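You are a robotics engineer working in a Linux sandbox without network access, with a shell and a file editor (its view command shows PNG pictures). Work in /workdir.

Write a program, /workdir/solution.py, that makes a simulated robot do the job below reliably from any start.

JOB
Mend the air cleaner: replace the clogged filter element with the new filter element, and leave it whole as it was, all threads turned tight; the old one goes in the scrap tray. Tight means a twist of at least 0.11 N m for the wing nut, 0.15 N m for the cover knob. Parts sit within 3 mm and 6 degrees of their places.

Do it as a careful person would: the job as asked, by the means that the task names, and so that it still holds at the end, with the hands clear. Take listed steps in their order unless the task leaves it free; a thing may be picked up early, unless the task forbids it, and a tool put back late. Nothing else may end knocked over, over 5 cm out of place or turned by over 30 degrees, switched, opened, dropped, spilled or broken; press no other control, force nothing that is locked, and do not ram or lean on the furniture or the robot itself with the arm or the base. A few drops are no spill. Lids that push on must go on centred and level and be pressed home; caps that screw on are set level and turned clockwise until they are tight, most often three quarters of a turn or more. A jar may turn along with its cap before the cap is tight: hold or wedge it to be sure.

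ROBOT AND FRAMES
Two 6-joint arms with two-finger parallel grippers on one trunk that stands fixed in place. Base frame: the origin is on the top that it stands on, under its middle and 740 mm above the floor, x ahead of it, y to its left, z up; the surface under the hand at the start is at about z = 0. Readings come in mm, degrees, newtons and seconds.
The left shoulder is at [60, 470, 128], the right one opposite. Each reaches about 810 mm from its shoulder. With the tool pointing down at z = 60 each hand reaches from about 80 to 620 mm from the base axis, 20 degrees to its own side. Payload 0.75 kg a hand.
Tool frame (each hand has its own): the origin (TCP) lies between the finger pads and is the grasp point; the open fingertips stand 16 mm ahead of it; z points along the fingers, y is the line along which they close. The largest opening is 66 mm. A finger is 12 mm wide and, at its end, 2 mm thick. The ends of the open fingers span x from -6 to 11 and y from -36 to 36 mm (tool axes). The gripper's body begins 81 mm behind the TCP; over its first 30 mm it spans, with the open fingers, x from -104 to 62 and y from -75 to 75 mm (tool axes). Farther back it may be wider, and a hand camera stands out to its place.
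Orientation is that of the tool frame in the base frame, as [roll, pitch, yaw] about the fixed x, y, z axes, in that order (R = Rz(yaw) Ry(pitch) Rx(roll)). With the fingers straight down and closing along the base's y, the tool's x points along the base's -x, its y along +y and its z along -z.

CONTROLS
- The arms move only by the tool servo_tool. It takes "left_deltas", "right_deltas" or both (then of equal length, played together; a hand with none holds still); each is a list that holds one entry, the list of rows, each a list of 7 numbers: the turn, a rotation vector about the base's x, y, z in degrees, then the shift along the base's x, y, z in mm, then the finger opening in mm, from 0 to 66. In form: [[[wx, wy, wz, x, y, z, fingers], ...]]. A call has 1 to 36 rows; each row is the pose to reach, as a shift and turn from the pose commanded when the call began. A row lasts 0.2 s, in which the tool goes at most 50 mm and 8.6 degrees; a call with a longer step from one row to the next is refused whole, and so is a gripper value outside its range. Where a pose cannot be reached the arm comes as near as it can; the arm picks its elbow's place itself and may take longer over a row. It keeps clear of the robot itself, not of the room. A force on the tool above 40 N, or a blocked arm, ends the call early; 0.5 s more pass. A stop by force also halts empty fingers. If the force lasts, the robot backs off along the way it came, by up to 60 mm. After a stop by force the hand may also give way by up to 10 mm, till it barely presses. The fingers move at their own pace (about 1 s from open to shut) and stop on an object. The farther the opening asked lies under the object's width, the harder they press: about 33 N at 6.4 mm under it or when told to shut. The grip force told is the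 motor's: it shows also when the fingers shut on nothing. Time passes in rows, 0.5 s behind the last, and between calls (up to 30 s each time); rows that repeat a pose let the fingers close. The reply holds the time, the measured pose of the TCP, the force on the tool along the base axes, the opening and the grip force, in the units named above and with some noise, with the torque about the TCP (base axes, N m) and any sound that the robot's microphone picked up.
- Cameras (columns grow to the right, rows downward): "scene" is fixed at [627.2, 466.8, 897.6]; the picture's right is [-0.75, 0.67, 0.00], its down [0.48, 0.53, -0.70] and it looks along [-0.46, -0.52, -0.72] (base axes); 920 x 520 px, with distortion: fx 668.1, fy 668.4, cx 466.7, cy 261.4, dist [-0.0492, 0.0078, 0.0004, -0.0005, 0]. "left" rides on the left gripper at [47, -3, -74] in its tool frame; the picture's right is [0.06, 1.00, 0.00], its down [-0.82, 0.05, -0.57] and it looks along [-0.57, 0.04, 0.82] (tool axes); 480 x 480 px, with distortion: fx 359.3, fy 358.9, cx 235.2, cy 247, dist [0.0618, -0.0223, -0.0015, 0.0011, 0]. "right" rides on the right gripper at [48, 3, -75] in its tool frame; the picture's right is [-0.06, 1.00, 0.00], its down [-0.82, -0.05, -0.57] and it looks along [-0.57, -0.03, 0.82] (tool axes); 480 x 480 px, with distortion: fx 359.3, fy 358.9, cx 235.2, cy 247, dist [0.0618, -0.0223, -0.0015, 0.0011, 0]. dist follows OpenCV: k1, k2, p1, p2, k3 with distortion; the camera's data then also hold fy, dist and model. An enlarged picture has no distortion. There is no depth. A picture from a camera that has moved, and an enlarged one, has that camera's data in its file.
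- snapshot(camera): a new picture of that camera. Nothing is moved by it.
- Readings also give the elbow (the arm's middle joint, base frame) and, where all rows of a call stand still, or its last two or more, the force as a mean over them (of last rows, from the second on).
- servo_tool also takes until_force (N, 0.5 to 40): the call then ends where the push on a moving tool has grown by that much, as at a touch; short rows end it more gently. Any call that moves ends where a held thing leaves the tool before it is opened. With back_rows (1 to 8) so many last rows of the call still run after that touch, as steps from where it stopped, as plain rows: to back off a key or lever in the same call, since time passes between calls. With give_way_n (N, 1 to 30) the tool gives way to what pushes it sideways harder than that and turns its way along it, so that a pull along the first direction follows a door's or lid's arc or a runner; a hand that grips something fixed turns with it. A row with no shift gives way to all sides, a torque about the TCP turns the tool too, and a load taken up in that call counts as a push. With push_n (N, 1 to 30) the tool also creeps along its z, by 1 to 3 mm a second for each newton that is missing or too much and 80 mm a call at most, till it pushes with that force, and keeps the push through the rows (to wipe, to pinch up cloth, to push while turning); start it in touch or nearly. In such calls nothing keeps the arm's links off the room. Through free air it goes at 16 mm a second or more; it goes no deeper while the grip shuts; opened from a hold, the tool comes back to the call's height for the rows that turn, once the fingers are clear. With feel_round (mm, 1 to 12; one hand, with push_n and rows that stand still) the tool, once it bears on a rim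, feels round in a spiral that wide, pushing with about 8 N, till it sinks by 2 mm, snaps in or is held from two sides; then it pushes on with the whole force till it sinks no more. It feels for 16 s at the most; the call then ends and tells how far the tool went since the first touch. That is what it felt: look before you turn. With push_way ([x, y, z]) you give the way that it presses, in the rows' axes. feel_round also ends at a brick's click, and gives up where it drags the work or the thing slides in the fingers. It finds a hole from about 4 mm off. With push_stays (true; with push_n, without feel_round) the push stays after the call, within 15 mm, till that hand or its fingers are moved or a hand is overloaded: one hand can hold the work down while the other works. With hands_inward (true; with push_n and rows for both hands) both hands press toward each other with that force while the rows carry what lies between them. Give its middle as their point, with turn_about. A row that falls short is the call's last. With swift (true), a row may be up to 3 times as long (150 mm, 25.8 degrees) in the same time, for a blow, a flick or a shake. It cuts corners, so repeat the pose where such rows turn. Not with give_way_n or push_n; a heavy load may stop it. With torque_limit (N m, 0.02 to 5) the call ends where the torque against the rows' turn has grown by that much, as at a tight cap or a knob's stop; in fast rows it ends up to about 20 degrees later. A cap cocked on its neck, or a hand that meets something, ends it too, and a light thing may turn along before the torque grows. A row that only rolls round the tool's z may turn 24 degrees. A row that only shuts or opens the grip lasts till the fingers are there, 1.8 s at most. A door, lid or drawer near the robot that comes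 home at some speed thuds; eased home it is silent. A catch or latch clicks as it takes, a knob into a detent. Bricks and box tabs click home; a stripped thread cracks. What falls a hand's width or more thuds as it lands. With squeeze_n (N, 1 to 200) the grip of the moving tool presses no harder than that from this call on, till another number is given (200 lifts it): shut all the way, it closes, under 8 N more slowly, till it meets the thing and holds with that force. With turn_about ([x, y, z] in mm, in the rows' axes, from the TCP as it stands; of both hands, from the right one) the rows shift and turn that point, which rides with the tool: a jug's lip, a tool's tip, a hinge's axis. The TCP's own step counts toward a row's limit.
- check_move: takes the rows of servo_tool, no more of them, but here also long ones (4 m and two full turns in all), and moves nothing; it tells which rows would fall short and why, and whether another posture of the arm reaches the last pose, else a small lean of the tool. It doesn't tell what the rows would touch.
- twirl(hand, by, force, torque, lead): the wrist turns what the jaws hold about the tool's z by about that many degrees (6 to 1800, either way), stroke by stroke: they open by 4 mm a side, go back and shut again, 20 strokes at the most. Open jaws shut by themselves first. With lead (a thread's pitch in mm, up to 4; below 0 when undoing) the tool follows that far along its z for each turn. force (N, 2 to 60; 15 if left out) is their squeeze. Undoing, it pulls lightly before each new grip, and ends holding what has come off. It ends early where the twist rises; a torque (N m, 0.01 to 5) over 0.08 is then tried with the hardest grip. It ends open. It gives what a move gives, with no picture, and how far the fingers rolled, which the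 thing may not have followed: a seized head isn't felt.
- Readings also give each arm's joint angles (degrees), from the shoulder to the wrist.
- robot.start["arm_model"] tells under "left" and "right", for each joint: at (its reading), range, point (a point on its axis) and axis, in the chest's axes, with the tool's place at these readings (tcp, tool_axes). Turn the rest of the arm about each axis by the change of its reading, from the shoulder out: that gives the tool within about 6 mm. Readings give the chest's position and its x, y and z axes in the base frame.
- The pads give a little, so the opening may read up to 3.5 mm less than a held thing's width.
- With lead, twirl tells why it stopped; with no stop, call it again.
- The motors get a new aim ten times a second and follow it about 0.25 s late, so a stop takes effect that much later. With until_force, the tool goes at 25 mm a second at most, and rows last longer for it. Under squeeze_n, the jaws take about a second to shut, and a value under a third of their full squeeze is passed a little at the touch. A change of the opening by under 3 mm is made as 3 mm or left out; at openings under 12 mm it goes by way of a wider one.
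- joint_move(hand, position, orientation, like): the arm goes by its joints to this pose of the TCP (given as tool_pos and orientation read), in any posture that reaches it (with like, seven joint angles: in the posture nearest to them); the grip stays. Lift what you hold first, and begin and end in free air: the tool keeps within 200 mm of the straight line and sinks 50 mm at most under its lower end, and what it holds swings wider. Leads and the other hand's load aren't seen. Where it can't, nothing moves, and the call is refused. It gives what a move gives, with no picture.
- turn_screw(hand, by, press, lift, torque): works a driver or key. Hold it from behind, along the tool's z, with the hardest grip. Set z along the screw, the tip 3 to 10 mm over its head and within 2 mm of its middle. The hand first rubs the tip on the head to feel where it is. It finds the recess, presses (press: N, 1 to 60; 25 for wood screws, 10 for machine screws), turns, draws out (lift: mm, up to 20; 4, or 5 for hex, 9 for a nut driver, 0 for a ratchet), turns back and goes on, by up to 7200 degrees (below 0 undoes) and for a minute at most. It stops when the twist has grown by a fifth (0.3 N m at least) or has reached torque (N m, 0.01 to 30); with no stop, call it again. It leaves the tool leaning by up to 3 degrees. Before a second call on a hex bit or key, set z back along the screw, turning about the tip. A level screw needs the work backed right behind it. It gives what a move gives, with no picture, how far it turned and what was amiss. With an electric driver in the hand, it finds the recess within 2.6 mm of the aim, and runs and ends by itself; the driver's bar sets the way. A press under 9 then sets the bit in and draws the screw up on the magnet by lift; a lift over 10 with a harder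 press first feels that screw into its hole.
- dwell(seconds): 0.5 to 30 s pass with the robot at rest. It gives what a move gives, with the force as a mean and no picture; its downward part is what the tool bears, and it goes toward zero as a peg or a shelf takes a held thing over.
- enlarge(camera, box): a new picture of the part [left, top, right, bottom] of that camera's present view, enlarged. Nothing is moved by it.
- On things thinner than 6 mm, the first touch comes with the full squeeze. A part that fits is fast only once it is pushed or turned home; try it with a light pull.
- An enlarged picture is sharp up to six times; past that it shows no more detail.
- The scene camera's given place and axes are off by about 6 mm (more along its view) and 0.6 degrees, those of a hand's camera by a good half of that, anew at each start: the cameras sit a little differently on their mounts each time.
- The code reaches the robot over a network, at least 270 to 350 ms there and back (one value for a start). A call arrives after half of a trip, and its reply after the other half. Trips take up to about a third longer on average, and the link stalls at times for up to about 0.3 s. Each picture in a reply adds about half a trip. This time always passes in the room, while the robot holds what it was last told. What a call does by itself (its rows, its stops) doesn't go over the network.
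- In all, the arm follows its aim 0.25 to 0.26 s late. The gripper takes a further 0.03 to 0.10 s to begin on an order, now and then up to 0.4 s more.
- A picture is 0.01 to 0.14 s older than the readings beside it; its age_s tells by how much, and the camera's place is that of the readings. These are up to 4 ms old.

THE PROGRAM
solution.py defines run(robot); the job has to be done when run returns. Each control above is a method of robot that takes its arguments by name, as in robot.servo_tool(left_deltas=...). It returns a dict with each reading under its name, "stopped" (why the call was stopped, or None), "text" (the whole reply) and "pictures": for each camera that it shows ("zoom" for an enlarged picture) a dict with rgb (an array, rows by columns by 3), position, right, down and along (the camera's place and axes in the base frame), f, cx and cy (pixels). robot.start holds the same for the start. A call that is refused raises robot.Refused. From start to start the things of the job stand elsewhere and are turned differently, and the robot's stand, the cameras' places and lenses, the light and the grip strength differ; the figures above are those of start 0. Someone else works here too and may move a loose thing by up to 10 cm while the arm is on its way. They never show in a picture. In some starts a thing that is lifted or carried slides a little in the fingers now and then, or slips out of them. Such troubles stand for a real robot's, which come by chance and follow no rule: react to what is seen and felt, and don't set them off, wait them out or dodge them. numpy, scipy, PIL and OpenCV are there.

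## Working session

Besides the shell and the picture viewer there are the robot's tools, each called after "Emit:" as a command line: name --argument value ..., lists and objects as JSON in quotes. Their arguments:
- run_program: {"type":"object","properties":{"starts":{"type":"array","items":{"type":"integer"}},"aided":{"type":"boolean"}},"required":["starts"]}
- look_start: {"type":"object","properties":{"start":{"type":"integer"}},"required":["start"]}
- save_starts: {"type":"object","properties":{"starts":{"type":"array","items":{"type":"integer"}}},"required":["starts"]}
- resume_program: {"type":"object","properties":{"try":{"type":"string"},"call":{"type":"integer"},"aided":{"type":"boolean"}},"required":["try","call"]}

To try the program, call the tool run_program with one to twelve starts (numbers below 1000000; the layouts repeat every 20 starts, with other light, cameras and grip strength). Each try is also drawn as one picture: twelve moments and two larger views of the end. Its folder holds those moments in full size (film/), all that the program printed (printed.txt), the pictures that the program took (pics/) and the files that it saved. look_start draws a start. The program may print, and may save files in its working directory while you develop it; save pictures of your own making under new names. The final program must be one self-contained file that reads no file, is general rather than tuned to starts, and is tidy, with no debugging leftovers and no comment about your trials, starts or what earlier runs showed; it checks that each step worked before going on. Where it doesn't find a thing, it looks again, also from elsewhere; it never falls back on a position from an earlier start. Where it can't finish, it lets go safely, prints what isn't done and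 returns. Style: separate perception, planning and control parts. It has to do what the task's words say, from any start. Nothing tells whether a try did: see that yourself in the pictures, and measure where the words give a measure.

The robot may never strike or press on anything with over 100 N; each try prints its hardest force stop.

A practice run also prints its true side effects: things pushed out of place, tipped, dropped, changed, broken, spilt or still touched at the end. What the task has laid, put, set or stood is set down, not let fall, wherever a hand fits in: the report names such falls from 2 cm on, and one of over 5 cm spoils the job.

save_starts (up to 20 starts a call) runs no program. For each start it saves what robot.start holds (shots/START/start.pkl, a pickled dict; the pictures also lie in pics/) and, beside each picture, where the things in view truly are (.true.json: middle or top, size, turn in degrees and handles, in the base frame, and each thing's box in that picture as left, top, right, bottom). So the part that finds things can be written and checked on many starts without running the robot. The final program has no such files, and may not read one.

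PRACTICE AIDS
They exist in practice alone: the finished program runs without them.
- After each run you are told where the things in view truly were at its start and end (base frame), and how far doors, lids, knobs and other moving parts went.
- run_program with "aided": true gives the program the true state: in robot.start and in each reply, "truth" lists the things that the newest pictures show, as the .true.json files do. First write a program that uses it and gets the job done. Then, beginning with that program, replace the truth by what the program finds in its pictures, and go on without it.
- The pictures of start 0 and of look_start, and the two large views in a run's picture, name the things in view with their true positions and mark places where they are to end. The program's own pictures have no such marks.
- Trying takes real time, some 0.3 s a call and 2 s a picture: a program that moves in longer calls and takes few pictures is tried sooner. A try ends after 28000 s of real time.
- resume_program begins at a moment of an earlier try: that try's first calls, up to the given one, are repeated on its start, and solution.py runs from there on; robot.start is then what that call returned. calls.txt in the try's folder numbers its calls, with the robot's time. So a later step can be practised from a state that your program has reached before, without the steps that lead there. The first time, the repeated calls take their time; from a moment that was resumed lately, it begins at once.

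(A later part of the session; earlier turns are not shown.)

```bash
cd /workdir; cat src/c_vision.py
```

```text
# ======================================================================
# Perception: pictures, colours and outline fits
# ======================================================================

WOOD = np.array([200.0, 170.0, 122.0])


def ramp(value, zero, one):
    return np.clip((value - zero) / (one - zero), 0, 1)


def likeness(rgb, colour):
    """How much white-balanced pixels look like one of the named colours, from 0 to 1."""
    if colour.startswith("not "):
        return 1 - likeness(rgb, colour[4:])
    red, green, blue = np.moveaxis(np.maximum(rgb, 0) + 4.0, -1, 0)
    warm, cool = np.log(red / green), np.log(blue / green)
    if colour == "wood":
        return ramp(warm, 0.0, 0.06) * ramp(warm, 0.45, 0.35) * ramp(cool, -0.14, -0.22) * ramp(green, 40, 60)
    if colour == "pale":
        return ramp(blue, 60, 130) * ramp(cool, -0.24, -0.12)
    if colour == "green":
        return ramp(warm, 0.0, -0.14) * ramp(cool, 0.15, 0.0)
    if colour == "red":
        return ramp(warm, 0.42, 0.62) * ramp(cool + 0.1 * warm, -0.34, -0.2)
    if colour == "orange":
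        return ramp(warm, 0.38, 0.55) * ramp(cool, -0.12, -0.26) * ramp(red, 70, 110)
    if colour == "brown":
        return ramp(warm, 0.08, 0.18) * ramp(cool, -0.27, -0.17) * ramp(red, 200, 160)
    if colour == "yellow":
        return ramp(cool, -0.44, -0.58) * ramp(warm, 0.5, 0.35)
    if colour == "blue":
        return ramp(cool, 0.2, 0.4)
    if colour == "grey":
        return ramp(cool, -0.24, -0.12) * ramp(cool, 0.35, 0.25) * ramp(np.abs(warm), 0.2, 0.1)
    if colour == "dark grey":
        dark = np.maximum(ramp(red, 90, 70), ramp(red, 160, 120) * ramp(cool, -0.26, -0.14))
        return dark * ramp(warm, 0.55, 0.35) * ramp(warm, -0.25, -0.12)
    if colour == "black":
        return ramp(red, 125, 85) * ramp(warm, 0.6, 0.4) * ramp(warm, -0.25, -0.12)
    raise ValueError(colour)


class View:
    """A picture without lens distortion, balanced on the colour of the bench.

    camera is the pose that it was taken from and hidden marks the pixels that show nothing of use.
    """

    def __init__(self, picture, gains=None):
        self.focal = np.array([picture["f"], picture.get("fy", picture["f"])], float)
        self.centre = np.array([picture["cx"], picture["cy"]], float)
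        self.camera = pose(picture["position"], axes_of([picture["right"], picture["down"], picture["along"]]))
        rgb = np.asarray(picture["rgb"], np.float32)
        self.size = np.array(rgb.shape[1::-1])
        self.hidden = np.zeros(rgb.shape[:2], bool)
        if np.any(picture.get("dist", 0)):
            lens = np.array([[self.focal[0], 0, self.centre[0]], [0, self.focal[1], self.centre[1]], [0, 0, 1]])
            x, y = cv2.initUndistortRectifyMap(lens, np.array(picture["dist"], float), None, lens,
                                               tuple(self.size), cv2.CV_32FC1)
            rgb = cv2.remap(rgb, x, y, cv2.INTER_CUBIC, borderMode=cv2.BORDER_REPLICATE)
            self.hidden = (x < 0) | (y < 0) | (x > self.size[0] - 1) | (y > self.size[1] - 1)
        self.gains = self._balance(rgb, gains)
        self.rgb = rgb * self.gains.astype(np.float32)
        self._likeness = {}

    @staticmethod
    def _balance(rgb, earlier):
        pixels = np.maximum(rgb[::3, ::3].reshape(-1, 3), 1)
        warm, cool = np.log(pixels[:, 0] / pixels[:, 1]), np.log(pixels[:, 2] / pixels[:, 1])
        wood = (warm > 0.03) & (warm < 0.32) & (cool < -0.17) & (cool > -0.55) & (pixels[:, 1] > 80)
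        if wood.mean() < 0.08:
            return np.ones(3) if earlier is None else earlier
        return WOOD / np.median(pixels[wood], axis=0)

    def likeness(self, colour):
        if colour not in self._likeness:
            self._likeness[colour] = likeness(self.rgb, colour).astype(np.float32) * ~self.hidden
        return self._likeness[colour]

    def pixels(self, points):
        """Where points show."""
        points = (np.atleast_2d(points) - self.camera[:3, 3]) @ self.camera[:3, :3]
        return np.clip(points[:, :2] / np.maximum(points[:, 2:], 1.0) * self.focal + self.centre, -2000, 2000)

    def on_level(self, pixels, z):
        """The points at height z that the pixels show."""
        pixels = np.atleast_2d(pixels)
        rays = np.c_[(pixels - self.centre) / self.focal, np.ones(len(pixels))] @ self.camera[:3, :3].T
        return self.camera[:3, 3] + rays * ((z - self.camera[2, 3]) / np.minimum(rays[:, 2], -1e-3))[:, None]

    def scale(self, point):
        """Pixels for one mm at a point."""
        return self.focal[0] / max(1.0, (point - self.camera[:3, 3]) @ self.camera[:3, 2])

    def paint(self, pieces, margin=0, box=None):
        """Picture of the number of the piece that each pixel shows, with -1 for none."""
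        low, high = (np.zeros(2, int), self.size) if box is None else box
        canvas = np.full((high - low)[::-1], -1, np.int16)
        for number, piece in enumerate(pieces):
            hull = cv2.convexHull(np.round((self.pixels(piece.points) - low) * 8).astype(np.int32))
            cv2.fillConvexPoly(canvas, hull, number, shift=3)
            if margin:
                cv2.polylines(canvas, [hull], True, number, 2 * margin, shift=3)
        return canvas

    def share(self, pieces):
        """How much of the outline around the coloured pieces is in view."""
        hull = cv2.convexHull(self.pixels(corners_of([p for p in pieces if p.colour])).astype(np.float32))[:, 0]
        hull = np.vstack([hull, hull[:1]])
        marks = np.r_[0, np.cumsum(np.linalg.norm(np.diff(hull, axis=0), axis=1))]
        outline = np.array([np.interp(np.linspace(0, marks[-1], 100), marks, column) for column in hull.T]).T
        x, y = np.clip(np.round(outline).astype(int) + 1, 0, self.size + 1).T
        return float(np.mean(~np.pad(self.hidden, 1, constant_values=True)[y, x]))

    def hide(self, pieces, margin=3):
        self.hidden = self.hidden | (self.paint(pieces, margin) >= 0)
        self._likeness = {}


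Edges = namedtuple("Edges", "piece start end share normal pixel")
Fit = namedtuple("Fit", "values support error count")


def visible_edges(view, pieces):
    """Points along the outlines of the coloured pieces where two colours should meet."""
    canvas = view.paint(pieces)
    canvas[view.hidden] = len(pieces)
    canvas = np.pad(canvas, 1, constant_values=len(pieces))
    colours = np.array([piece.colour or "" for piece in pieces] + ["hidden", "bench"])
    found = []
    for number in np.flatnonzero(colours[:-2] != ""):
        corners = view.pixels(pieces[number].points)
        start = cv2.convexHull(corners.astype(np.float32), returnPoints=False)[:, 0]
        end = np.roll(start, -1)
        sides = corners[end] - corners[start]
        lengths = np.maximum(np.linalg.norm(sides, axis=1), 1e-6)
        marks = np.r_[0, np.cumsum(lengths)]
        spots = np.arange(0, marks[-1] - 0.01, np.clip(marks[-1] / 120, 2, 6))
        side = np.searchsorted(marks, spots, side="right") - 1
        share = (spots - marks[side]) / lengths[side]
        normal = sides[side][:, ::-1] * [1, -1] / lengths[side][:, None]
        pixel = corners[start[side]] + sides[side] * share[:, None]
        keep = np.ones(len(spots), bool)
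        for offset in (-3, -1.5, 1.5, 3.5):
            x, y = np.clip(np.round(pixel + normal * offset).astype(int) + 1, 0, view.size + 1).T
            shown = canvas[y, x]
            same = colours[shown] == pieces[number].colour
            keep &= same if offset < 0 else ~same & (shown < number)
        found.append([column[keep] for column in
                      (np.full(len(spots), number), start[side], end[side], share, normal, pixel)])
    return Edges(*(np.concatenate(column) for column in zip(*found)))


def edge_offsets(view, pieces, edges, reach):
    """How far along its normal each edge point truly lies; NaN where no such edge shows."""
    steps = np.arange(-reach - 4, reach + 4.01, 0.5)
    lines = edges.pixel[:, None] + edges.normal[:, None] * steps[:, None]
    sideways = (edges.normal[:, ::-1] * [1, -1])[:, None]
    profile = np.mean([cv2.remap(view.rgb, (lines + k * sideways).astype(np.float32), None, cv2.INTER_LINEAR,
                                 borderMode=cv2.BORDER_REPLICATE) for k in (-1, 0, 1)], axis=0)
    inside = np.zeros(profile.shape[:2])
    for number in np.unique(edges.piece):
        rows = edges.piece == number
        inside[rows] = likeness(profile[rows], pieces[number].colour)
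    total = np.cumsum(inside, axis=1)
    middle = np.arange(8, len(steps) - 8)
    contrast = (total[:, middle - 1] - total[:, middle - 7] - total[:, middle + 6] + total[:, middle]) / 6
    best = np.argmax(contrast - 0.25 * (steps[middle] / reach) ** 2, axis=1)
    rows = np.arange(len(best))
    window = profile[rows[:, None], middle[best][:, None] + np.arange(-5, 6)]
    change = window[:, 0] - window[:, -1]
    share = np.einsum("nkc,nc->nk", window - window[:, -1:], change) / (np.sum(change ** 2, axis=1)[:, None] + 1)
    offset = steps[middle[best]] + (np.clip(share, 0, 1).sum(axis=1) - 5.5) / 2
    return np.where(contrast[rows, best] > 0.4, offset, np.nan)


def fit_outlines(view, scene, spread, reaches, start=None):
    """Find the values for which the pieces scene(values) match the picture.

    spread is the expected size of each value and reaches are the search widths of the rounds in pixels.
    """
    spread = np.asarray(spread, float)
    values = np.zeros(len(spread)) if start is None else np.array(start, float)
    result = Fit(values, 0.0, np.inf, 0)
    for reach in reaches:
        pieces = scene(values)
        edges = visible_edges(view, pieces)
        if len(edges.piece) < 12:
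            return Fit(values, 0.0, np.inf, 0)
        offsets = edge_offsets(view, pieces, edges, reach)
        seen = np.isfinite(offsets)
        if seen.sum() < 10:
            return Fit(values, 0.0, np.inf, 0)
        first = np.cumsum([0] + [len(piece.points) for piece in pieces])[edges.piece]

        def outward(trial):
            corners = view.pixels(corners_of(scene(trial)))
            share = edges.share[:, None]
            pixel = corners[first + edges.start] * (1 - share) + corners[first + edges.end] * share
            return np.sum((pixel - edges.pixel) * edges.normal, axis=1)[seen]

        slopes = np.array([outward(values + 0.05 * step) / 0.05 for step in np.eye(len(values))]).T
        step, misses = np.zeros(len(values)), offsets[seen]
        for scale in np.geomspace(reach, 0.25 + reach / 8, 6):
            weights = 1 / (1 + (misses / scale) ** 2) ** 2
            normal = slopes.T * weights @ slopes + np.diag(spread ** -2)
            step = np.linalg.solve(normal, slopes.T * weights @ offsets[seen] - values / spread ** 2)
            misses = offsets[seen] - slopes @ step
        values = values + step
        close = np.abs(misses) < 1.5
        result = Fit(values, float(close.sum() / len(seen)), float(np.median(np.abs(misses))), int(close.sum()))
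    return result


def window(image, low, high):
    """A part of an image, black beyond its borders."""
    shift = np.array([[1.0, 0, -low[0]], [0, 1, -low[1]]])
    return cv2.warpAffine(image, shift, tuple(int(size) for size in high - low), flags=cv2.INTER_NEAREST)


Match = namedtuple("Match", "merit contrast shift")


def best_match(view, pieces, reach):
    """The pixel shift at which the pieces' colours stand out best from their surroundings.

    The contrast is 1 at best. For the merit, what is hidden counts neither for nor against.
    """
    corners = view.pixels(corners_of(pieces))
    band = int(np.clip(np.ptp(corners, axis=0).min() / 12, 3, 14))
    low = np.maximum(corners.min(axis=0).astype(int) - band - 1, -reach - band)
    high = np.minimum(corners.max(axis=0).astype(int) + band + 2, view.size + reach + band)
    if np.any(high - low < 3):
        return Match(0.0, 0.0, np.zeros(2))
    colours = np.array([piece.colour or "" for piece in pieces] + ["bench"])
    canvas = view.paint(pieces, box=(low, high))
    seen = window((~view.hidden).astype(np.float32), low - reach, high + reach)

    def total(image, mask):
        return cv2.matchTemplate(image, mask.astype(np.float32), cv2.TM_CCORR)

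    gain, shown, area = np.zeros((2 * reach + 1,) * 2), np.zeros((2 * reach + 1,) * 2), 1
    for colour in sorted({name for name in colours[:-1] if name and not name.startswith("not ")}):
        inside = (colours == colour)[canvas]
        around = (cv2.dilate(inside.astype(np.uint8), np.ones((2 * band + 1,) * 2)) > 0) & ~inside
        around &= (colours != "")[canvas]
        like = window(view.likeness(colour), low - reach, high + reach)
        visible = total(seen, inside)
        gain += total(like, inside) - visible * total(like, around) / (total(seen, around) + 5)
        shown += visible
        area += inside.sum()
    merit = (gain - 0.4 * shown) / area
    best = np.unravel_index(np.argmax(merit), merit.shape)
    return Match(merit[best], float(gain[best] / max(shown[best], 0.3 * area)), np.array(best[::-1], float) - reach)


Sighting = namedtuple("Sighting", "pose contrast support share")
RESTING = (5, 5, 1, 0.3, 0.3, 6)


def middle_of(shape):
    """The point on the shape's axis at the height of what shows of it."""
    return np.array([0, 0, corners_of([piece for piece in shape if piece.colour])[:, 2].mean()])


def locate(view, shape, guess, radius, period=0, spread=RESTING):
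    """Sighting of a shape within radius of the guess, and at any turn within the period.

    It is first shifted on its level till the colours agree. Then its outline is fitted, with
    spread as the doubt in its pose along and about its own axes.
    """
    middle = pose(middle_of(shape))
    shape, where = placed(shape, inverse(middle)), guess @ middle
    step = min(period / 6, 12)
    coarse = np.arange(-period / 2, period / 2, step) if period else [0]
    for yaws, within in ((coarse, radius), (step * np.array([-0.6, -0.3, 0, 0.3, 0.6]) if period else [0], radius / 4)):
        reach = int(min(within * view.scale(where[:3, 3]), 150)) + 2
        trials = [where @ upright([0, 0, 0], yaw) for yaw in yaws]
        match, where = max(((best_match(view, placed(shape, trial), reach), trial) for trial in trials),
                           key=lambda pair: pair[0].merit)
        if match.contrast < 0.3:
            return Sighting(guess, match.contrast, 0.0, 0.0)
        where[:3, 3] = view.on_level(view.pixels(where[:3, 3]) + match.shift, where[2, 3])[0]
    widest = np.clip(np.ptp(view.pixels(corners_of(placed(shape, where))), axis=0).max() / 16, 3, 20)
    fit = fit_outlines(view, lambda step: placed(shape, where @ pose(step[:3], turn(step[3:]))), spread,
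                       np.geomspace(widest, 2, 5))
    where = where @ pose(fit.values[:3], turn(fit.values[3:]))
    pieces = placed(shape, where)
    return Sighting(where @ inverse(middle), best_match(view, pieces, 1).contrast, fit.support, view.share(pieces))


def patches(view, thing):
    """Places on the bench where a patch of a thing's colour and of about its size shows."""
    coloured = [piece for piece in thing.shape if piece.colour == thing.colour]
    middle = middle_of(coloured)
    mask = cv2.morphologyEx((view.likeness(thing.colour) > 0.5).astype(np.uint8), cv2.MORPH_CLOSE, np.ones((3, 3)))
    _, _, boxes, centres = cv2.connectedComponentsWithStats(mask)
    found = []
    for area, centre in zip(boxes[1:, cv2.CC_STAT_AREA], centres[1:]):
        place = view.on_level(centre, middle[2])[0] - middle
        if area >= 20 and norm(place) < 650:
            if 0.25 < area / max(1, np.sum(view.paint(placed(coloured, pose(place))) >= 0)) < 2.5:
                found.append(place)
    return found


def find(view, thing, near=None, spread=RESTING):
    """The pose of a thing that stands on the bench anywhere in the view, or None."""
    places = patches(view, thing)
    if near is not None:
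        places.sort(key=lambda place: norm(place - near[:3, 3]))
    radius = np.ptp(corners_of(thing.shape)[:, 1]) / 2
    for place in places[:8]:
        guess = upright(place, 0 if near is None else yaw_of(near))
        sighting = locate(view, thing.shape, guess, radius, thing.period, spread)
        if sighting.contrast > 0.65 and sighting.support > 0.7 and sighting.share > (0.6 if thing is TRAY else 0.75):
            return sighting.pose
    return None


def convincing(sighting):
    return sighting.contrast > 0.5 and sighting.support > 0.55


def fit_mount(view, told, opening):
    """The camera's true pose on the hand, from where the fingers show."""
    fit = fit_outlines(view, lambda step: placed(fingers(opening), view.camera @ inverse(nudged(told, step))),
                       [3, 3, 3, 0.3, 0.3, 0.3], (25, 25, 12, 6, 3, 2))
    return nudged(told, fit.values)
```

```bash
cd /workdir; cat src/d_plan.py src/e_chain.py src/f_arm.py
```

```text
# ======================================================================
# Planning: free room on the bench
# ======================================================================

CELL = 5
CORNER = np.array([-300, -750])
TALL = 500.0


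def hand_boxes(opening):
    """The room that a hand needs: least x, greatest x, half width (hand's axes) and height of the underside."""
    return [(-10, 10, opening / 2 + 8, -17), (-17, 15, opening / 2 + 18, 5), (-28, 24, opening / 2 + 34, 30),
            (20, 85, 32, 55), (-108, 60, 78, 76)]


def spiral(count):
    """The sideways offset of each further try at a hole."""
    return 0.8 * np.sqrt(count) * along(137.5 * count)


def bench_opening(part):
    return min(66.0, part.width + 24)


class Bench:
    """The poses of the things on the bench, and a map of where bare wood has been seen."""

    def __init__(self):
        self.cells = np.moveaxis(np.mgrid[:200, :300], 0, -1) * CELL + CORNER
        self.bare = np.zeros(self.cells.shape[:2], bool)
        self.covered, self.blocked = np.zeros_like(self.bare), np.zeros_like(self.bare)
        self.places = {}

    def _cells_under(self, view, mask):
        """The cells that the marked pixels of a view show, without specks."""
        points = np.c_[self.cells.reshape(-1, 2), np.zeros(self.bare.size)]
        pixels = view.pixels(points).astype(np.float32).reshape(self.cells.shape)
        marked = cv2.remap(mask.astype(np.float32), pixels, None, cv2.INTER_LINEAR) > 0.5
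        steep = np.linalg.norm(self.cells - view.camera[:2, 3], axis=2) < 1.8 * view.camera[2, 3]
        return cv2.morphologyEx((marked & steep).astype(np.uint8), cv2.MORPH_OPEN, np.ones((3, 3))) > 0

    def _footprint(self, points):
        mask = np.zeros(self.bare.shape, np.uint8)
        cv2.fillConvexPoly(mask, cv2.convexHull(np.round((points[:, :2] - CORNER)[:, ::-1] / CELL).astype(np.int32)), 1)
        return mask

    def _pieces(self, without=()):
        return [piece for thing, where in self.places.items() if thing not in without
                for piece in placed(thing.shape, where)]

    def add_view(self, view):
        self.bare |= self._cells_under(view, view.likeness("wood")) & ~self.blocked

    def block(self, cells):
        self.blocked |= cells
        self.bare &= ~cells

    def surprises(self, view, position):
        """The cells around a position that were bare but now show something that is not on the map."""
        unknown = (view.likeness("wood") < 0.5) & ~view.hidden & (view.paint(self._pieces([RESERVED]), 10) < 0)
        return self._cells_under(view, unknown) & self.bare & (np.linalg.norm(self.cells - position[:2], axis=2) < 120)

    def put(self, thing, where):
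        """Note where a thing has been seen, if it has. The bench counts as bare under it and right around it."""
        if where is not None:
            self.places[thing] = where
            self.covered |= cv2.dilate(self._footprint(carried(where, corners_of(thing.shape))), np.ones((9, 9))) > 0

    def obstacles(self, *without):
        """Points (x, y, height) of the things. Where no bare wood has been seen, something tall is taken to stand."""
        bare = cv2.morphologyEx((self.bare | self.covered).astype(np.uint8), cv2.MORPH_CLOSE, np.ones((7, 7)))
        heights = np.where(bare, 0.0, TALL)
        for piece in self._pieces(without):
            heights = np.maximum(heights, self._footprint(piece.points) * piece.points[:, 2].max())
        return np.c_[self.cells[heights > 0], heights[heights > 0]]


def clearance(obstacles, hand, boxes):
    """The least sideways distance from the boxes of a hand to what stands higher than their undersides."""
    near = obstacles[np.abs(obstacles[:, :2] - hand[:2, 3]).max(axis=1) < 180]
    x, y = ((near[:, :2] - hand[:2, 3]) @ hand[:2, :2]).T
    return min(np.min(np.maximum.reduce([low - x, x - high, np.abs(y) - half])[near[:, 2] > hand[2, 3] + underside],
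                      initial=60.0) for low, high, half, underside in boxes)


def plan_grip(obstacles, arm, part, where, wanted):
    """The hand's pose for a part at that place: as clear as can be, and near the wanted heading."""
    position = where[:3, 3] + [0, 0, part.hold]
    headings = yaw_of(where) + np.array([0, 180]) if part.period == 180 else wanted + np.arange(-90, 91, 15)
    hands = [downward(position, heading) for heading in headings]
    return max((hand for hand in hands if abs(arm.twist(hand)) < 160), key=lambda hand: (
        min(15.0, clearance(obstacles, hand, hand_boxes(bench_opening(part))))
        - abs(wrapped(heading_of(hand) - wanted)) / 30))


def can_take(arm, part, position, margin=0):
    top = position + [0, 0, part.hold + 66]
    return arm.reach_left(top) > margin and norm((top - arm.shoulder)[:2]) > 130 + 10 * margin


def plan_place(obstacles, arms, part, heading, near):
    """A roomy place for a part, close to a point, where each of the arms can take it."""
    length, width, _ = np.ptp(corners_of(part.shape), axis=0)
    room = 60 if part.height > 60 else 35
    outline = [(-length / 2, length / 2, width / 2, -TALL)]
    positions = np.array([[x, y, 0.0] for x in range(40, 500, 10) for y in range(-400, 401, 10)])
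    best, best_score = None, -np.inf
    for position in positions[np.argsort(np.linalg.norm(positions - near, axis=1))]:
        distance = norm(position - near)
        if -distance < best_score:
            break
        if not all(can_take(arm, part, position, 8) for arm in arms):
            continue
        hands = [downward(position + [0, 0, part.hold], arm.facing(position, heading)) for arm in arms]
        free = min(clearance(obstacles, hand, hand_boxes(bench_opening(part))) for hand in hands)
        apart = clearance(obstacles, hands[0], outline)
        score = 20 * min(0, free - 15) + 8 * min(0, apart - room) - distance
        if free > 0 and apart > 8 and score > best_score:
            best, best_score = upright(position, heading), score
    if best is None:
        raise Trouble(f"there is no room for the {part.name}")
    return best


# ======================================================================
# Control: one arm
# ======================================================================

JOINTS = [0, 1, 3, 4, 5, 6]  # those of the readings that move
SWING, SHOULDER, ELBOW, WRIST = 0, 1, 2, [3, 4, 5]
PADS = pose([3.0, 0, 0])  # the middle of the pads in the tool's axes; "hand" poses are those of this point


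class Chain:
    """Kinematics of one arm."""

    def __init__(self, start, side):
        model = start["arm_model"][side]
        chest = pose(start["chest position"], axes_of(start["chest axes"]))
        self.zero = np.array(model["at"])[JOINTS]
        self.points = carried(chest, np.array(model["point"])[JOINTS])
        self.axes = np.array(model["axis"])[JOINTS] @ chest[:3, :3].T
        self.axes /= np.linalg.norm(self.axes, axis=1, keepdims=True)
        self.hand = chest @ pose(model["tcp"], axes_of(model["tool_axes"])) @ PADS
        self.span = norm(self.points[2] - self.points[1]) + norm(self.points[4] - self.points[2])
        self.hand_length = norm(self.hand[:3, 3] - self.points[4])

    def forward(self, angles):
        """The hand's pose, and its step for one degree of each joint."""
        link, axes, points = np.eye(4), [], []
        for axis, point, angle in zip(self.axes, self.points, angles - self.zero):
            axes.append(link[:3, :3] @ axis)
            points.append(carried(link, point))
            spin = turn(axis * angle)
            link = link @ pose(point - spin @ point, spin)
        hand = link @ self.hand
        shifts = np.radians(np.cross(axes, hand[:3, 3] - np.array(points)))
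        return hand, np.vstack([shifts.T, np.array(axes).T])

    def solve(self, hand, guess):
        """Joint angles near the guess for a hand pose."""
        angles = np.array(guess, float)
        for _ in range(30):
            reached, slopes = self.forward(angles)
            step = np.linalg.lstsq(slopes, gap(reached, hand), rcond=1e-6)[0]
            angles += step * min(1.0, 20 / (np.abs(step).max() + 1e-9))
            if np.abs(step).max() < 1e-3:
                break
        return angles


class Arm:
    """Moves one hand in true coordinates, against the errors of its readings and the friction of its joints."""

    def __init__(self, robot, side):
        self.robot, self.side = robot, side
        self.chain = Chain(robot.start, side)
        self._note(robot.start)
        self.ways = np.zeros(6)
        self.drag = {1: [6.0], -1: [4.0]}
        self.command, self.adrift = self.read, True  # adrift: the robot's commanded pose is only roughly known
        self.opening = min(self.width, 66.0)
        self.errors = np.zeros(13)
        self.mount = None
        self.gains = None
        self.part, self.held = None, None
        self.nose = 0.0  # how far ahead of the hand lies the point that is steered

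    def _note(self, reply):
        def reading(name):
            return np.array(reply[f"{self.side}_{name}"], float)

        axes = Rotation.from_euler("xyz", reading("orientation"), degrees=True).as_matrix()
        self.read = pose(reading("tool_pos"), axes) @ PADS
        self.posture = reading("joint angles")
        self.angles = self.chain.solve(self.read, self.posture[JOINTS])
        self.width = float(reading("width"))
        self.force = reading("contact_force")
        self.torque = reading("torque")
        self.stopped = reply["stopped"]
        self.fell_short = "out of reach" in reply["text"]

    def true_pose(self, angles, errors=None):
        """The hand's true pose at joint angles as they are read."""
        errors = self.errors if errors is None else errors
        hand = nudged(self.chain.forward(angles + errors[:6])[0], errors[6:9])
        return hand @ pose([*errors[9:11], 0], turn([*errors[11:13], 0]))

    @property
    def hand(self):
        return self.true_pose(self.angles)

    @property
    def shoulder(self):
        return self.chain.points[1] + self.errors[6:9]

    def bearing(self, position):
        """The direction from the shoulder to a position."""
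        x, y, _ = position - self.shoulder
        return np.degrees(np.arctan2(y, x))

    def facing(self, position, yaw):
        """Of the two headings along a yaw, the one that leads away from the shoulder."""
        bearing = self.bearing(position)
        return bearing + wrapped(yaw - bearing, 180)

    def twist(self, hand):
        return wrapped(heading_of(hand) - self.bearing(hand[:3, 3]))

    def reach_left(self, position):
        """How much farther the arm could stretch with the fingers straight down at a position."""
        return self.chain.span - norm(position + [0, 0, self.chain.hand_length] - self.shoulder)

    def within_reach(self, hand):
        """The pose, drawn toward the shoulder as far as needed."""
        inward = -3 * along(self.bearing(hand[:3, 3]))
        for _ in range(100):
            if self.reach_left(hand[:3, 3]) < 8:
                hand = nudged(hand, inward)
        return hand

    def fit_errors(self, sightings):
        """Explain sightings (joint angles, true pose) by offsets of the joints, the base and the hand."""
        spread = np.r_[[3] * 6, 25, 25, 3, 1, 1, 0.3, 0.3]

        def misses(errors):
            gaps = [gap(self.true_pose(angles, errors), true) for angles, true in sightings]
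            return np.r_[np.ravel(gaps / np.repeat([0.3, 0.12], 3)), errors / spread]

        self.errors = least_squares(misses, self.errors, loss="soft_l1", f_scale=2, x_scale=spread).x

    def _angles_for(self, hand, guess):
        """Joint angles, as they will read, for a true pose."""
        plain = hand @ inverse(pose([*self.errors[9:11], 0], turn([*self.errors[11:13], 0])))
        return self.chain.solve(nudged(plain, -self.errors[6:9]), guess + self.errors[:6]) - self.errors[:6]

    def _aim(self, angles):
        return self.chain.forward(angles)[0]

    def _lag(self):
        return self.chain.solve(self.command, self.angles) - self.angles

    def _lead(self, angles, ways):
        """How far the aim of each joint has to lead it to turn it one way (1), the other (-1) or not at all (0)."""
        lever = norm((self._aim(angles)[:3, 3] - self.chain.points[1])[:2])
        sag = np.array([0.03, -lever / 405, -0.35, 0, -0.1, 0.03])
        friction = np.array([0.15, lever / 590, 0.36, 0.12, 0.16, 0.15])
        return sag + ways * friction

    def play(self, commands, **options):
        """Run through commanded poses. Tells whether the rows ran to their end."""
        rows, last = [], self.command @ inverse(PADS)
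        for command in commands:
            step = gap(last, command @ inverse(PADS))
            count = int(max(norm(step[:3]) / 48, norm(step[3:]) / (25 if options.get("swift") else 8.4))) + 1
            rows += [nudged(last, step * (k + 1) / count) for k in range(count)]
            last = rows[-1]
        for first in range(0, len(rows), 36):
            start = self.command @ inverse(PADS)
            deltas = [[*np.roll(gap(start, row), 3).tolist(), float(self.opening)] for row in rows[first:first + 36]]
            self._note(self.robot.servo_tool(**{f"{self.side}_deltas": [deltas]}, **options))
            self.command = rows[first:first + 36][-1] @ PADS
            if self.stopped or self.fell_short:
                lag = np.clip(0 if self.stopped else self._lag(), self._lead(self.angles, -1), self._lead(self.angles, 1))
                self.command, self.adrift = self._aim(self.angles + lag), True
            if self.stopped:
                break
        if self.part and (self.width < 1.5 or "left the tool" in (self.stopped or "")):
            part, self.part, self.nose = self.part, None, 0.0
            raise Trouble(f"the {part.name} left the fingers")
        return not self.stopped

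    def anchor(self):
        """In free air, tell the robot the commanded pose outright if the two have come apart."""
        if self.adrift:
            tool = self.command @ inverse(PADS)
            angles = Rotation.from_matrix(tool[:3, :3]).as_euler("xyz", degrees=True)
            try:
                self._note(self.robot.joint_move(hand=self.side, position=tool[:3, 3].tolist(),
                                                 orientation=angles.tolist(), like=self.posture.tolist()))
            except self.robot.Refused:
                return
            self.adrift = bool(self.stopped)

    def _follow(self, hands, **options):
        """Go through true poses, leading each joint by its friction."""
        commands, angles = [], self.angles
        for hand in hands:
            earlier, angles = angles, self._angles_for(hand, angles)
            self.ways = np.clip((angles - earlier) / 0.06, -1, 1)
            commands.append(self._aim(angles + self._lead(angles, self.ways)))
        return self.play(commands, **options)

    def travel(self, *hands, opening=None, pace=7):
        """Go through free air by way of these poses, never rolling the wrist through its end stop."""
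        self.opening = self.opening if opening is None else opening
        path = [self.hand]
        for end in hands:
            start = path[-1]
            leans = [inverse(downward(p[:3, 3], heading_of(p))) @ p for p in (start, end)]
            lean = gap(*leans)[3:]
            swing = self.twist(end) - self.twist(start) + wrapped(self.bearing(end[:3, 3]) - self.bearing(start[:3, 3]))
            count = int(max(norm(end[:3, 3] - start[:3, 3]) / 30, (abs(swing) + norm(lean)) / pace)) + 1
            path += [downward(start[:3, 3] * (1 - share) + end[:3, 3] * share, heading_of(start) + swing * share)
                     @ nudged(leans[0], np.r_[0, 0, 0, lean * share]) for share in np.arange(1, count + 1) / count]
        if not self._follow(path[1:], swift=pace > 8):
            raise Trouble(f"the {self.side} hand was stopped on its way")

    def _slopes(self):
        hand, slopes = self.chain.forward(self.angles + self.errors[:6])
        slopes[:3] += np.radians(np.cross(slopes[3:].T, self.nose * hand[:3, 2])).T
        return slopes

    def _gap_to(self, target):
        nose = pose([0, 0, self.nose])
        return gap(self.hand @ nose, target @ nose)

    def _turns(self, shift, joints):
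        """Turns of only these joints for a short step, true in place and as near as can be in direction."""
        weights, turns = np.repeat([1, 0.2], 3), np.zeros(6)
        turns[joints] = np.linalg.lstsq(self._slopes()[:, joints] * weights[:, None], shift * weights, rcond=None)[0]
        return turns

    def _step(self, turns, ways=None):
        """Turn the joints a little. One that has stuck so far keeps part of the lead that it had."""
        self.ways = np.sign(turns) * (np.abs(turns) > 0.04) if ways is None else ways
        edge = self._lead(self.angles, self.ways)
        beyond = self._lag() - edge
        return self.play([self._aim(self.angles + turns + edge + 0.6 * beyond * (self.ways * beyond >= 0))])

    def _note_drag(self, way):
        """After a rise (way 1) or descent (-1) through free air, note the force that the joints' friction shows as."""
        if np.all((self.ways * self._slopes()[2] * way)[[SHOULDER, ELBOW]] > 0):
            self.drag[way] = self.drag[way][-6:] + [-way * self.force[2]]

    def hover(self, target, height):
        """Come down the last 21 mm to a height over the target, with the hand set true, ready to glide."""
        for above in (14, 7, 0):
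            shift = self._gap_to(nudged(target, [0, 0, height + above]))
            shift[2] = min(shift[2], -3)
            turns = self._turns(shift, [SWING, SHOULDER, ELBOW, *WRIST])
            if self._step(turns if abs(turns[SWING]) > 0.15 else self._turns(shift, [SHOULDER, ELBOW, *WRIST])):
                self._note_drag(-1)

    def rise(self, height):
        """Go straight up through free air."""
        count = int(height / 12) + 1
        if self._follow([nudged(self.hand, [0, 0, height * (k + 1) / count]) for k in range(count)]):
            self._note_drag(1)

    def _steering(self, target):
        """The step to a pose. A hand that has come to lean is held by something and is not steered sideways."""
        error = self._gap_to(target)
        error[:2] *= ramp(norm(error[3:5]), 3.5, 2.5)
        return error

    def glide(self, target, longest=7.0, force=5.0):
        """Rise or sink to a pose in steps that each make up for the sideways error of the last.

        Shoulder and elbow never turn back, so that their friction shows as a steady force.
        Returns how far short of the target's height the hand was held up by a force beyond that, or 0.
        """
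        way, earlier = int(np.sign(target[2, 3] - self.hand[2, 3])), []
        for _ in range(60):
            error = self._steering(target)
            left = error[2] * way
            if left < 0.7:
                return 0.0
            pushed = earlier and -way * self.force[2] > np.median(self.drag[way]) + force
            if pushed or (len(earlier) > 3 and earlier[-4] - left < 0.5):
                break
            earlier.append(left)
            shift = np.r_[np.clip(error[:2], -3, 3), way * left / np.ceil(left / longest), 0.4 * error[3:5], error[5]]
            onward = way * np.sign(self._slopes()[2])
            turns = self._turns(shift, [SHOULDER, ELBOW, *WRIST])
            turns = self._turns(shift, [j for j in (SHOULDER, ELBOW) if turns[j] * onward[j] > 0] + WRIST)
            ways = np.sign(turns) * (np.abs(turns) > 0.04)
            ways[[SHOULDER, ELBOW]] = onward[[SHOULDER, ELBOW]]
            if not self._step(turns, ways):
                break
        return max(0.0, (target[2, 3] - self.hand[2, 3]) * way)

    def trim(self, target, within=0.45):
        """Bring the hand right over or under a pose by the wrist alone, which has the least friction."""
        for _ in range(6):
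            error = self._steering(target) * [1, 1, 0, 0, 0, 1]
            if norm(error[:2]) < within:
                return
            self._step(self._turns(error, WRIST))

    def shift(self, target):
        """Go a short way sideways to a pose, and get there closely."""
        for _ in range(2):
            if self._follow([target]):
                break
        self.trim(target)

    def relax(self):
        """Stop pushing on whatever the hand touches."""
        self.play([self._aim(self.angles + self._lead(self.angles, 0))])

    def grip(self, opening, squeeze=200):
        self.opening = opening
        self.play([self.command], squeeze_n=squeeze)

    def grasp(self, part, where):
        """Shut the fingers on a part that lies at that pose."""
        self.grip(0, part.squeeze)
        if abs(self.width - part.width) > 3:
            raise Trouble(f"the fingers missed the {part.name}")
        held = inverse(self.hand) @ where
        yaw = yaw_of(where) - heading_of(self.hand)
        yaw = yaw - wrapped(yaw, 180) if part.bulky else yaw if part.period else 0
        self.part, self.held = part, pose(held[:3, 3] * [1, 0, 1], np.diag([-1.0, 1.0, -1.0]) @ turn([0, 0, yaw]))

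    def pose_for(self, where, heading):
        """The hand's pose, near that heading, that brings the held part to a place."""
        spin = heading - heading_of(where @ inverse(self.held))
        spin -= wrapped(spin, 180) if self.part.bulky else 0
        return where @ upright([0, 0, 0], spin) @ inverse(self.held)

    @property
    def load(self):
        """The pose of the held part."""
        return self.hand @ self.held

    def release(self, opening):
        self.part, self.nose = None, 0.0
        self.relax()
        self.grip(opening)

    def roll(self, axis, angle, rise=0.0, press=0.0, pace=7.5, **options):
        """Turn the hand about an upright axis, anticlockwise as seen from above, aiming press mm too low."""
        start, count = self.hand, int(abs(angle) / pace) + 1
        return self._follow([
            pose(axis + turn([0, 0, angle * share]) @ (start[:3, 3] - axis) + [0, 0, rise * share - press],
                 turn([0, 0, angle * share]) @ start[:3, :3])
            for share in np.arange(1, count + 1) / count], swift=pace > 8, **options)

    def wind(self, angle):
        """Turn the hand's aim clockwise a little further. Returns the torque against that."""
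        self.play([self.command @ pose(axes=turn([0, 0, angle]))])
        return self.torque[2]

    def look(self):
        """A view from the hand's camera once the arm has settled, with the fingers masked."""
        self._note(self.robot.dwell(seconds=0.5))
        view = View(self.robot.snapshot(camera=self.side)["pictures"][self.side], self.gains)
        self.gains = view.gains
        if self.mount is None:
            self.mount = fit_mount(view, inverse(self.read) @ view.camera, self.width)
        view.camera = self.hand @ self.mount
        view.hide(placed(fingers(self.width) + finger_roots(self.width), self.hand))
        return view
```

```bash
cd /workdir; sed -n 1,330p src/g_job.py
```

```text
# ======================================================================
# The job
# ======================================================================

LOOSELY = (10, 10, 10, 3, 3, 6)
CLEAR_HEIGHT = 140.0
NOT_HOME = 3.0  # a part that sits higher than this over its seat has not gone on


class Workplace:
    """Takes the two arms about the bench and keeps track of what lies where."""

    def __init__(self, robot):
        self.robot = robot
        self.arms = [Arm(robot, side) for side in ("left", "right")]
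        self.bench = Bench()
        self.busy = None  # the arm that is out over the bench
        self.arm = self.cleaner = self.axis = self.heading = None

    # ---- Moving about ----

    def other(self, arm):
        return self.arms[arm is self.arms[0]]

    @staticmethod
    def station(arm, ahead, inward, swing):
        side = np.sign(arm.shoulder[1])
        return downward(arm.shoulder + [ahead, -side * inward, 170], -side * swing)

    def withdraw(self, arm):
        """Take a hand to its own side of the bench."""
        self.fly(arm, self.station(arm, 160, 90, 45))
        self.busy = None

    def fly(self, arm, hand, opening=None):
        """Go to a pose by way of a height at which the hand and its load clear everything."""
        if self.busy is self.other(arm):
            self.withdraw(self.busy)
        self.busy, start = arm, arm.hand
        height = CLEAR_HEIGHT + (arm.part.hold if arm.part else 25)
        route = []
        if norm((hand - start)[:2, 3]) > 15 or abs(arm.twist(hand) - arm.twist(start)) > 15:
            route = [arm.within_reach(nudged(end, [0, 0, height - end[2, 3]]))
                     for end in (start, hand) if end[2, 3] < height - 2]
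        arm.travel(*route, hand, opening=None if arm.part else opening)
        arm.anchor()

    def approach(self, arm, hand, height, opening=None):
        self.fly(arm, nudged(hand, [0, 0, height + 21]), opening)
        arm.hover(hand, height)

    # ---- Looking about ----

    def view_from(self, arm, hand):
        self.fly(arm, arm.within_reach(hand), 66)
        view = arm.look()
        if arm.part:
            view.hide(placed(arm.part.shape, arm.load), 20)
        return view

    def view_of(self, arm, where, swing=0):
        """A view from above of a place on the bench."""
        heading = arm.bearing(where[:3, 3]) + swing
        return self.view_from(arm, downward(np.r_[where[:2, 3], 220] - 65 * along(heading), heading))

    def lookouts(self, arm):
        """Views of an arm's half of the bench."""
        for station in ((110, 80, 120), (130, 80, 85), (280, 90, 90), (250, 300, 90), (90, 270, 90)):
            yield self.view_from(arm, self.station(arm, *station))

    def first_views(self):
        yield View(self.robot.snapshot(camera="scene")["pictures"]["scene"])
        for arm in self.arms:
            yield from self.lookouts(arm)

    def search_views(self, arm, near):
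        for swing in (0, 70, -70):
            yield self.view_of(arm, near, swing)
        for each in (arm, self.other(arm)):
            yield from self.lookouts(each)

    def survey(self):
        """Find the things, choose the arm that works on the cleaner and learn the errors of both arms."""
        for arm in self.arms:
            self.withdraw(arm)
        cleaner = spare = None
        for view in self.first_views():
            cleaner = find(view, CLEANER, spread=LOOSELY) if cleaner is None else cleaner
            spare = find(view, NEW_ELEMENT, spread=LOOSELY) if spare is None else spare
            if cleaner is not None and spare is not None:
                break
        else:
            raise Trouble("the air cleaner or the new filter element is nowhere to be seen")
        self.axis = cleaner[:3, 3] * [1, 1, 0]
        self.cleaner = upright(self.axis, yaw_of(cleaner))
        self.arm = max(self.arms, key=lambda arm: min(arm.reach_left(self.axis), arm.reach_left(spare[:3, 3])))
        self.heading = self.arm.facing(self.axis, yaw_of(cleaner))
        self.bench.put(CLEANER, self.cleaner)
        self.bench.put(NEW_ELEMENT, spare)
        for arm in (self.other(self.arm), self.arm):
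            self.calibrate(arm)
            for view in self.lookouts(arm):
                self.bench.add_view(view)
                for thing in (NEW_ELEMENT, TRAY):
                    self.bench.put(thing, find(view, thing, self.bench.places.get(thing)))
        self.bench.places[POST] = pose(self.arm.errors[6:9])
        if TRAY not in self.bench.places and self.take_stock(self.other(self.arm), self.cleaner, [TRAY]):
            raise Trouble("the scrap tray is nowhere to be seen")

    def calibrate(self, arm):
        """Look at the cleaner from several sides and fit the arm's errors to how it shows."""
        ahead, side = arm.facing(self.axis, self.heading), np.sign(arm.shoulder[1])
        posts = [(0, 110, 215), (25, 180, 185), (-25, 170, 185)]
        if arm is self.arm:
            posts += [(-45, 45, 190), (0, 20, 172), (70, 25, 185), (120, 40, 185), (155, 20, 172)]
        sightings = []
        for swing, back, z in posts:
            heading = ahead + side * swing
            view = self.view_from(arm, downward(self.axis - back * along(heading) + [0, 0, z], heading))
            radius = 15 if len(sightings) > 1 else 70
            seen = locate(view, CLEANER.shape, self.cleaner, radius, 0 if sightings else 30, LOOSELY)
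            if convincing(seen):
                sightings.append((arm.angles, self.cleaner @ inverse(seen.pose) @ arm.hand))
                arm.fit_errors(sightings)
                view.camera = arm.hand @ arm.mount
                self.bench.add_view(view)
        if len(sightings) < 0.6 * len(posts):
            raise Trouble(f"the {arm.side} hand's camera does not make out the air cleaner")

    def loose_things(self):
        return [thing for thing in (TRAY, *PARTS) if thing in self.bench.places]

    def take_stock(self, arm, near, things):
        """Look around a place, then over the whole bench, till these things are found. Returns those that are not."""
        for view in self.search_views(arm, near):
            found = {thing: find(view, thing, self.bench.places.get(thing, near)) for thing in things}
            for thing, where in found.items():
                self.bench.put(thing, where)
            self.bench.add_view(view)
            things = [thing for thing in things if found[thing] is None]
            if not things:
                break
        return things

    def checked(self, arm, plan):
        """Plan a place on the bench and look at it; plan anew if something has been moved there."""
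        for _ in range(3):
            where = plan()
            view = self.view_of(arm, where)
            if not self.bench.surprises(view, where[:3, 3]).any():
                return where
            for thing in self.loose_things():
                last = self.bench.places[thing]
                seen = find(view, thing, last)
                if seen is not None and 5 < norm((seen - last)[:2, 3]) < 130:
                    self.bench.put(thing, seen)
            self.bench.block(self.bench.surprises(view, where[:3, 3]))
        return plan()

    def see_on_bench(self, view, thing):
        """The pose of a thing, which is sought where it was last seen and else anywhere in the view."""
        last = self.bench.places[thing]
        seen = locate(view, thing.shape, last, 12, thing.period)
        where = seen.pose if convincing(seen) else find(view, thing, last)
        if where is None:
            raise Trouble(f"the {thing.name} is not where it was")
        self.bench.put(thing, where)
        return where

    def see_held(self, arm):
        """Measure how the held part lies in the fingers. Tells whether that is anything like it should."""
        part, view = arm.part, arm.look()
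        if norm(arm.load[:2, 3] - self.axis[:2]) < 10:
            view.hide(self.stud_over(part, arm.load[2, 3]))
        for rocking in (3, 0.3):  # a slight lean shows too poorly to be believed
            seen = locate(view, part.shape, arm.load, 6, 0 if part.bulky else min(part.period, 72),
                          (3, 1, 2, 0.3, rocking, 1 if part.bulky else 6))
            if norm(gap(arm.load, seen.pose)[3:5]) > (1.8 if part is NEW_ELEMENT else 4):
                break
        if convincing(seen):
            arm.held = inverse(arm.hand) @ seen.pose
        return convincing(seen)

    def stud_over(self, part, z):
        """What sticks out of a part that sits at that height."""
        return placed(stud(z + (8 if part is NUT else part.height)), self.cleaner)

    # ---- Picking up and putting down ----

    def grip_at(self, arm, part, where, heading=None):
        heading = arm.facing(self.axis, self.heading) if heading is None else heading
        return plan_grip(self.bench.obstacles(part, RESERVED), arm, part, where, heading)

    def pick(self, arm, part):
        """Take a part from the bench. What lies out of an arm's reach is brought nearer by the other arm."""
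        where = self.checked(arm, lambda: self.bench.places[part])
        if not can_take(arm, part, where[:3, 3]):
            if not can_take(self.other(arm), part, where[:3, 3]):
                raise Trouble(f"the {part.name} is out of reach")
            self.pick(self.other(arm), part)
            self.park(self.other(arm))
        for _ in range(4):
            aim = self.grip_at(arm, part, self.bench.places[part])
            self.approach(arm, aim, 40, bench_opening(part))
            hand = self.grip_at(arm, part, self.see_on_bench(arm.look(), part), heading_of(aim))
            if norm(gap(aim, hand)[:3]) < 8 and abs(gap(aim, hand)[5]) < 10:
                break
        else:
            raise Trouble(f"the hand does not get over the {part.name}")
        if arm.glide(nudged(hand, [0, 0, 6]), longest=9) > 0:
            raise Trouble(f"the fingers ran into something at the {part.name}")
        if arm.glide(nudged(hand, [0, 0, -2 if part is WASHER else 0]), longest=3, force=3) > 0:
            arm.relax()
        where = self.see_on_bench(arm.look(), part)
        if norm((where - arm.hand)[:2, 3]) > 4:
            raise Trouble(f"the {part.name} has been moved")
        arm.grasp(part, where)
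        del self.bench.places[part]
        arm.rise(40)

    def set_down(self, arm, where):
        """Stand the held part at a place and let go of it."""
        part = arm.part
        heading = heading_of(self.grip_at(arm, part, where))
        self.approach(arm, arm.pose_for(where, heading), 20)
        lies_well = self.see_held(arm)
        hand = arm.pose_for(where, heading)
        if lies_well and arm.glide(nudged(hand, [0, 0, 7])) > 7:
            raise Trouble(f"something is in the way of the {part.name}")
        arm.glide(nudged(hand, [0, 0, -8]), longest=3, force=3.5)
        self.bench.put(part, upright([*arm.load[:2, 3], where[2, 3]], yaw_of(arm.load)))
        arm.release(bench_opening(part))
        arm.rise(40)
        self.see_on_bench(arm.look(), part)

    def taker_of(self, part):
        """The arm that takes a part from the bench to where it is to end."""
        if part is OLD_ELEMENT:
            return max(self.arms, key=lambda arm: arm.reach_left(self.bench.places[TRAY][:3, 3]))
        return self.arm

    def room_for(self, arm, part):
        """A place near the cleaner where an arm can put a part down for the arm that is to take it."""
        obstacles = self.bench.obstacles(RESERVED if part is OLD_ELEMENT else None)
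        if self.taker_of(part) is arm:
            return plan_place(obstacles, [arm], part, self.heading, self.axis - 60 * along(self.heading))
        return plan_place(obstacles, self.arms, part, self.heading, self.axis * [1, 0, 0])

    def park(self, arm):
        plan = partial(self.room_for, arm, arm.part)
        self.set_down(arm, plan() if arm.part.bulky else self.checked(arm, plan))


class Job(Workplace):
    """The work on the cleaner's stud, and the order of the steps."""

    def __init__(self, robot):
        super().__init__(robot)
        self.raised = dict.fromkeys(PARTS, 0.0)  # how far above its seat a part sits while it is on the stud
        self.homes = {}  # where each part showed on the stud, seen from the hand that was about to take it
        self.dodge = np.zeros(2)  # how far the new element is aimed away from where it has caught on the sleeve
        self.to_do = ([("take off", self.remove, part) for part in (KNOB, COVER, NUT, WASHER, SEAL, OLD_ELEMENT)]
                      + [("fit", self.install, part) for part in (NEW_ELEMENT, SEAL, WASHER, NUT, COVER, KNOB)]
                      + [("scrap", self.scrap, OLD_ELEMENT)])

    # ---- Seeing parts on the stud ----

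    def height_of(self, part):
        return part.seat + max(0.0, self.raised[part])

    def sight_on_stud(self, view, part, z):
        """The pose of a part that is taken to sit on the stud at that height, and how far off that it shows."""
        seen = locate(view, part.shape, nudged(self.cleaner, [0, 0, z]), 4, 0 if part.bulky else part.period,
                      (1.5, 1.5, 1.5, 0.5, 0.5, 4))
        return seen.pose, norm(seen.pose[:3, 3] - self.axis - [0, 0, z]) if convincing(seen) else np.inf

    def see_on_stud(self, part):
        view = self.arm.look()
        view.hide(self.stud_over(part, self.height_of(part)))
        where, miss = self.sight_on_stud(view, part, self.height_of(part))
        if miss > 5:
            raise Trouble(f"the {part.name} is not in its place")
        return where

    def seek_on_stud(self, part):
        """Tells whether a part is on the stud at any height, and notes that height."""
        expected = self.height_of(part)
        for swing in (0, 40):
            heading = self.heading + swing * np.sign(self.arm.shoulder[1])
            z = max(STUD_TIP + 12, expected + part.hold + 35)
            view = self.view_from(self.arm, downward(self.axis + [0, 0, z], heading))
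            view.hide(self.stud_over(part, expected))
            miss, z = self.sight_on_stud(view, part, expected)[1], expected
            if miss > 3:
                others = np.arange(part.seat, STUD_TIP - part.bore + 3, 6)
                miss, z = min([(miss - 1, z)] + [(self.sight_on_stud(view, part, z)[1], z) for z in others])
            if miss < 4:
                self.raised[part] = z - part.seat
                return True
        return False

    def see_sleeve(self):
        for back, z in ((15, 125), (35, 145), (50, 170)):
            view = self.view_from(self.arm, downward(self.axis - back * along(self.heading) + [0, 0, z], self.heading))
            view.hide(placed(stud(OLD_ELEMENT.seat), self.cleaner))
            seen = locate(view, SLEEVE.shape, nudged(self.cleaner, [0, 0, OLD_ELEMENT.seat]), 16, 30,
                          (3, 3, 0.5, 0.3, 0.3, 5))
            if convincing(seen):
                return seen.pose
        raise Trouble("the foam sleeve is not in its place")

    def centre_sleeve(self):
        """Slide the loose sleeve to the middle if it is off. Returns the place for the element that goes into it."""
        arm, z = self.arm, SLEEVE_TOP + 5
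        middle = np.mean([self.homes.get(part, self.cleaner)[:2, 3] for part in (WASHER, SEAL, OLD_ELEMENT)], axis=0)
        for allowed in (1.2, 1.2, 1.4, 1.6, 2.0, 2.5):
            sleeve = self.see_sleeve()
            offset, skew = sleeve[:2, 3] - middle, wrapped(yaw_of(sleeve) - self.heading, 180)
            if norm(offset) < allowed and abs(skew) < 2.5:
                return upright([*(middle + 0.8 * offset + self.dodge), 0], yaw_of(sleeve))
            hand = downward([*sleeve[:2, 3], z], self.heading + skew)
            self.approach(arm, hand, 20, 66)
            if arm.glide(hand, longest=5) > 3:
                raise Trouble("the fingers ran into something at the foam sleeve")
            arm.trim(hand)
            arm.grip(53)
            arm.shift(downward([*middle, z], self.heading))
            arm.grip(66)
```

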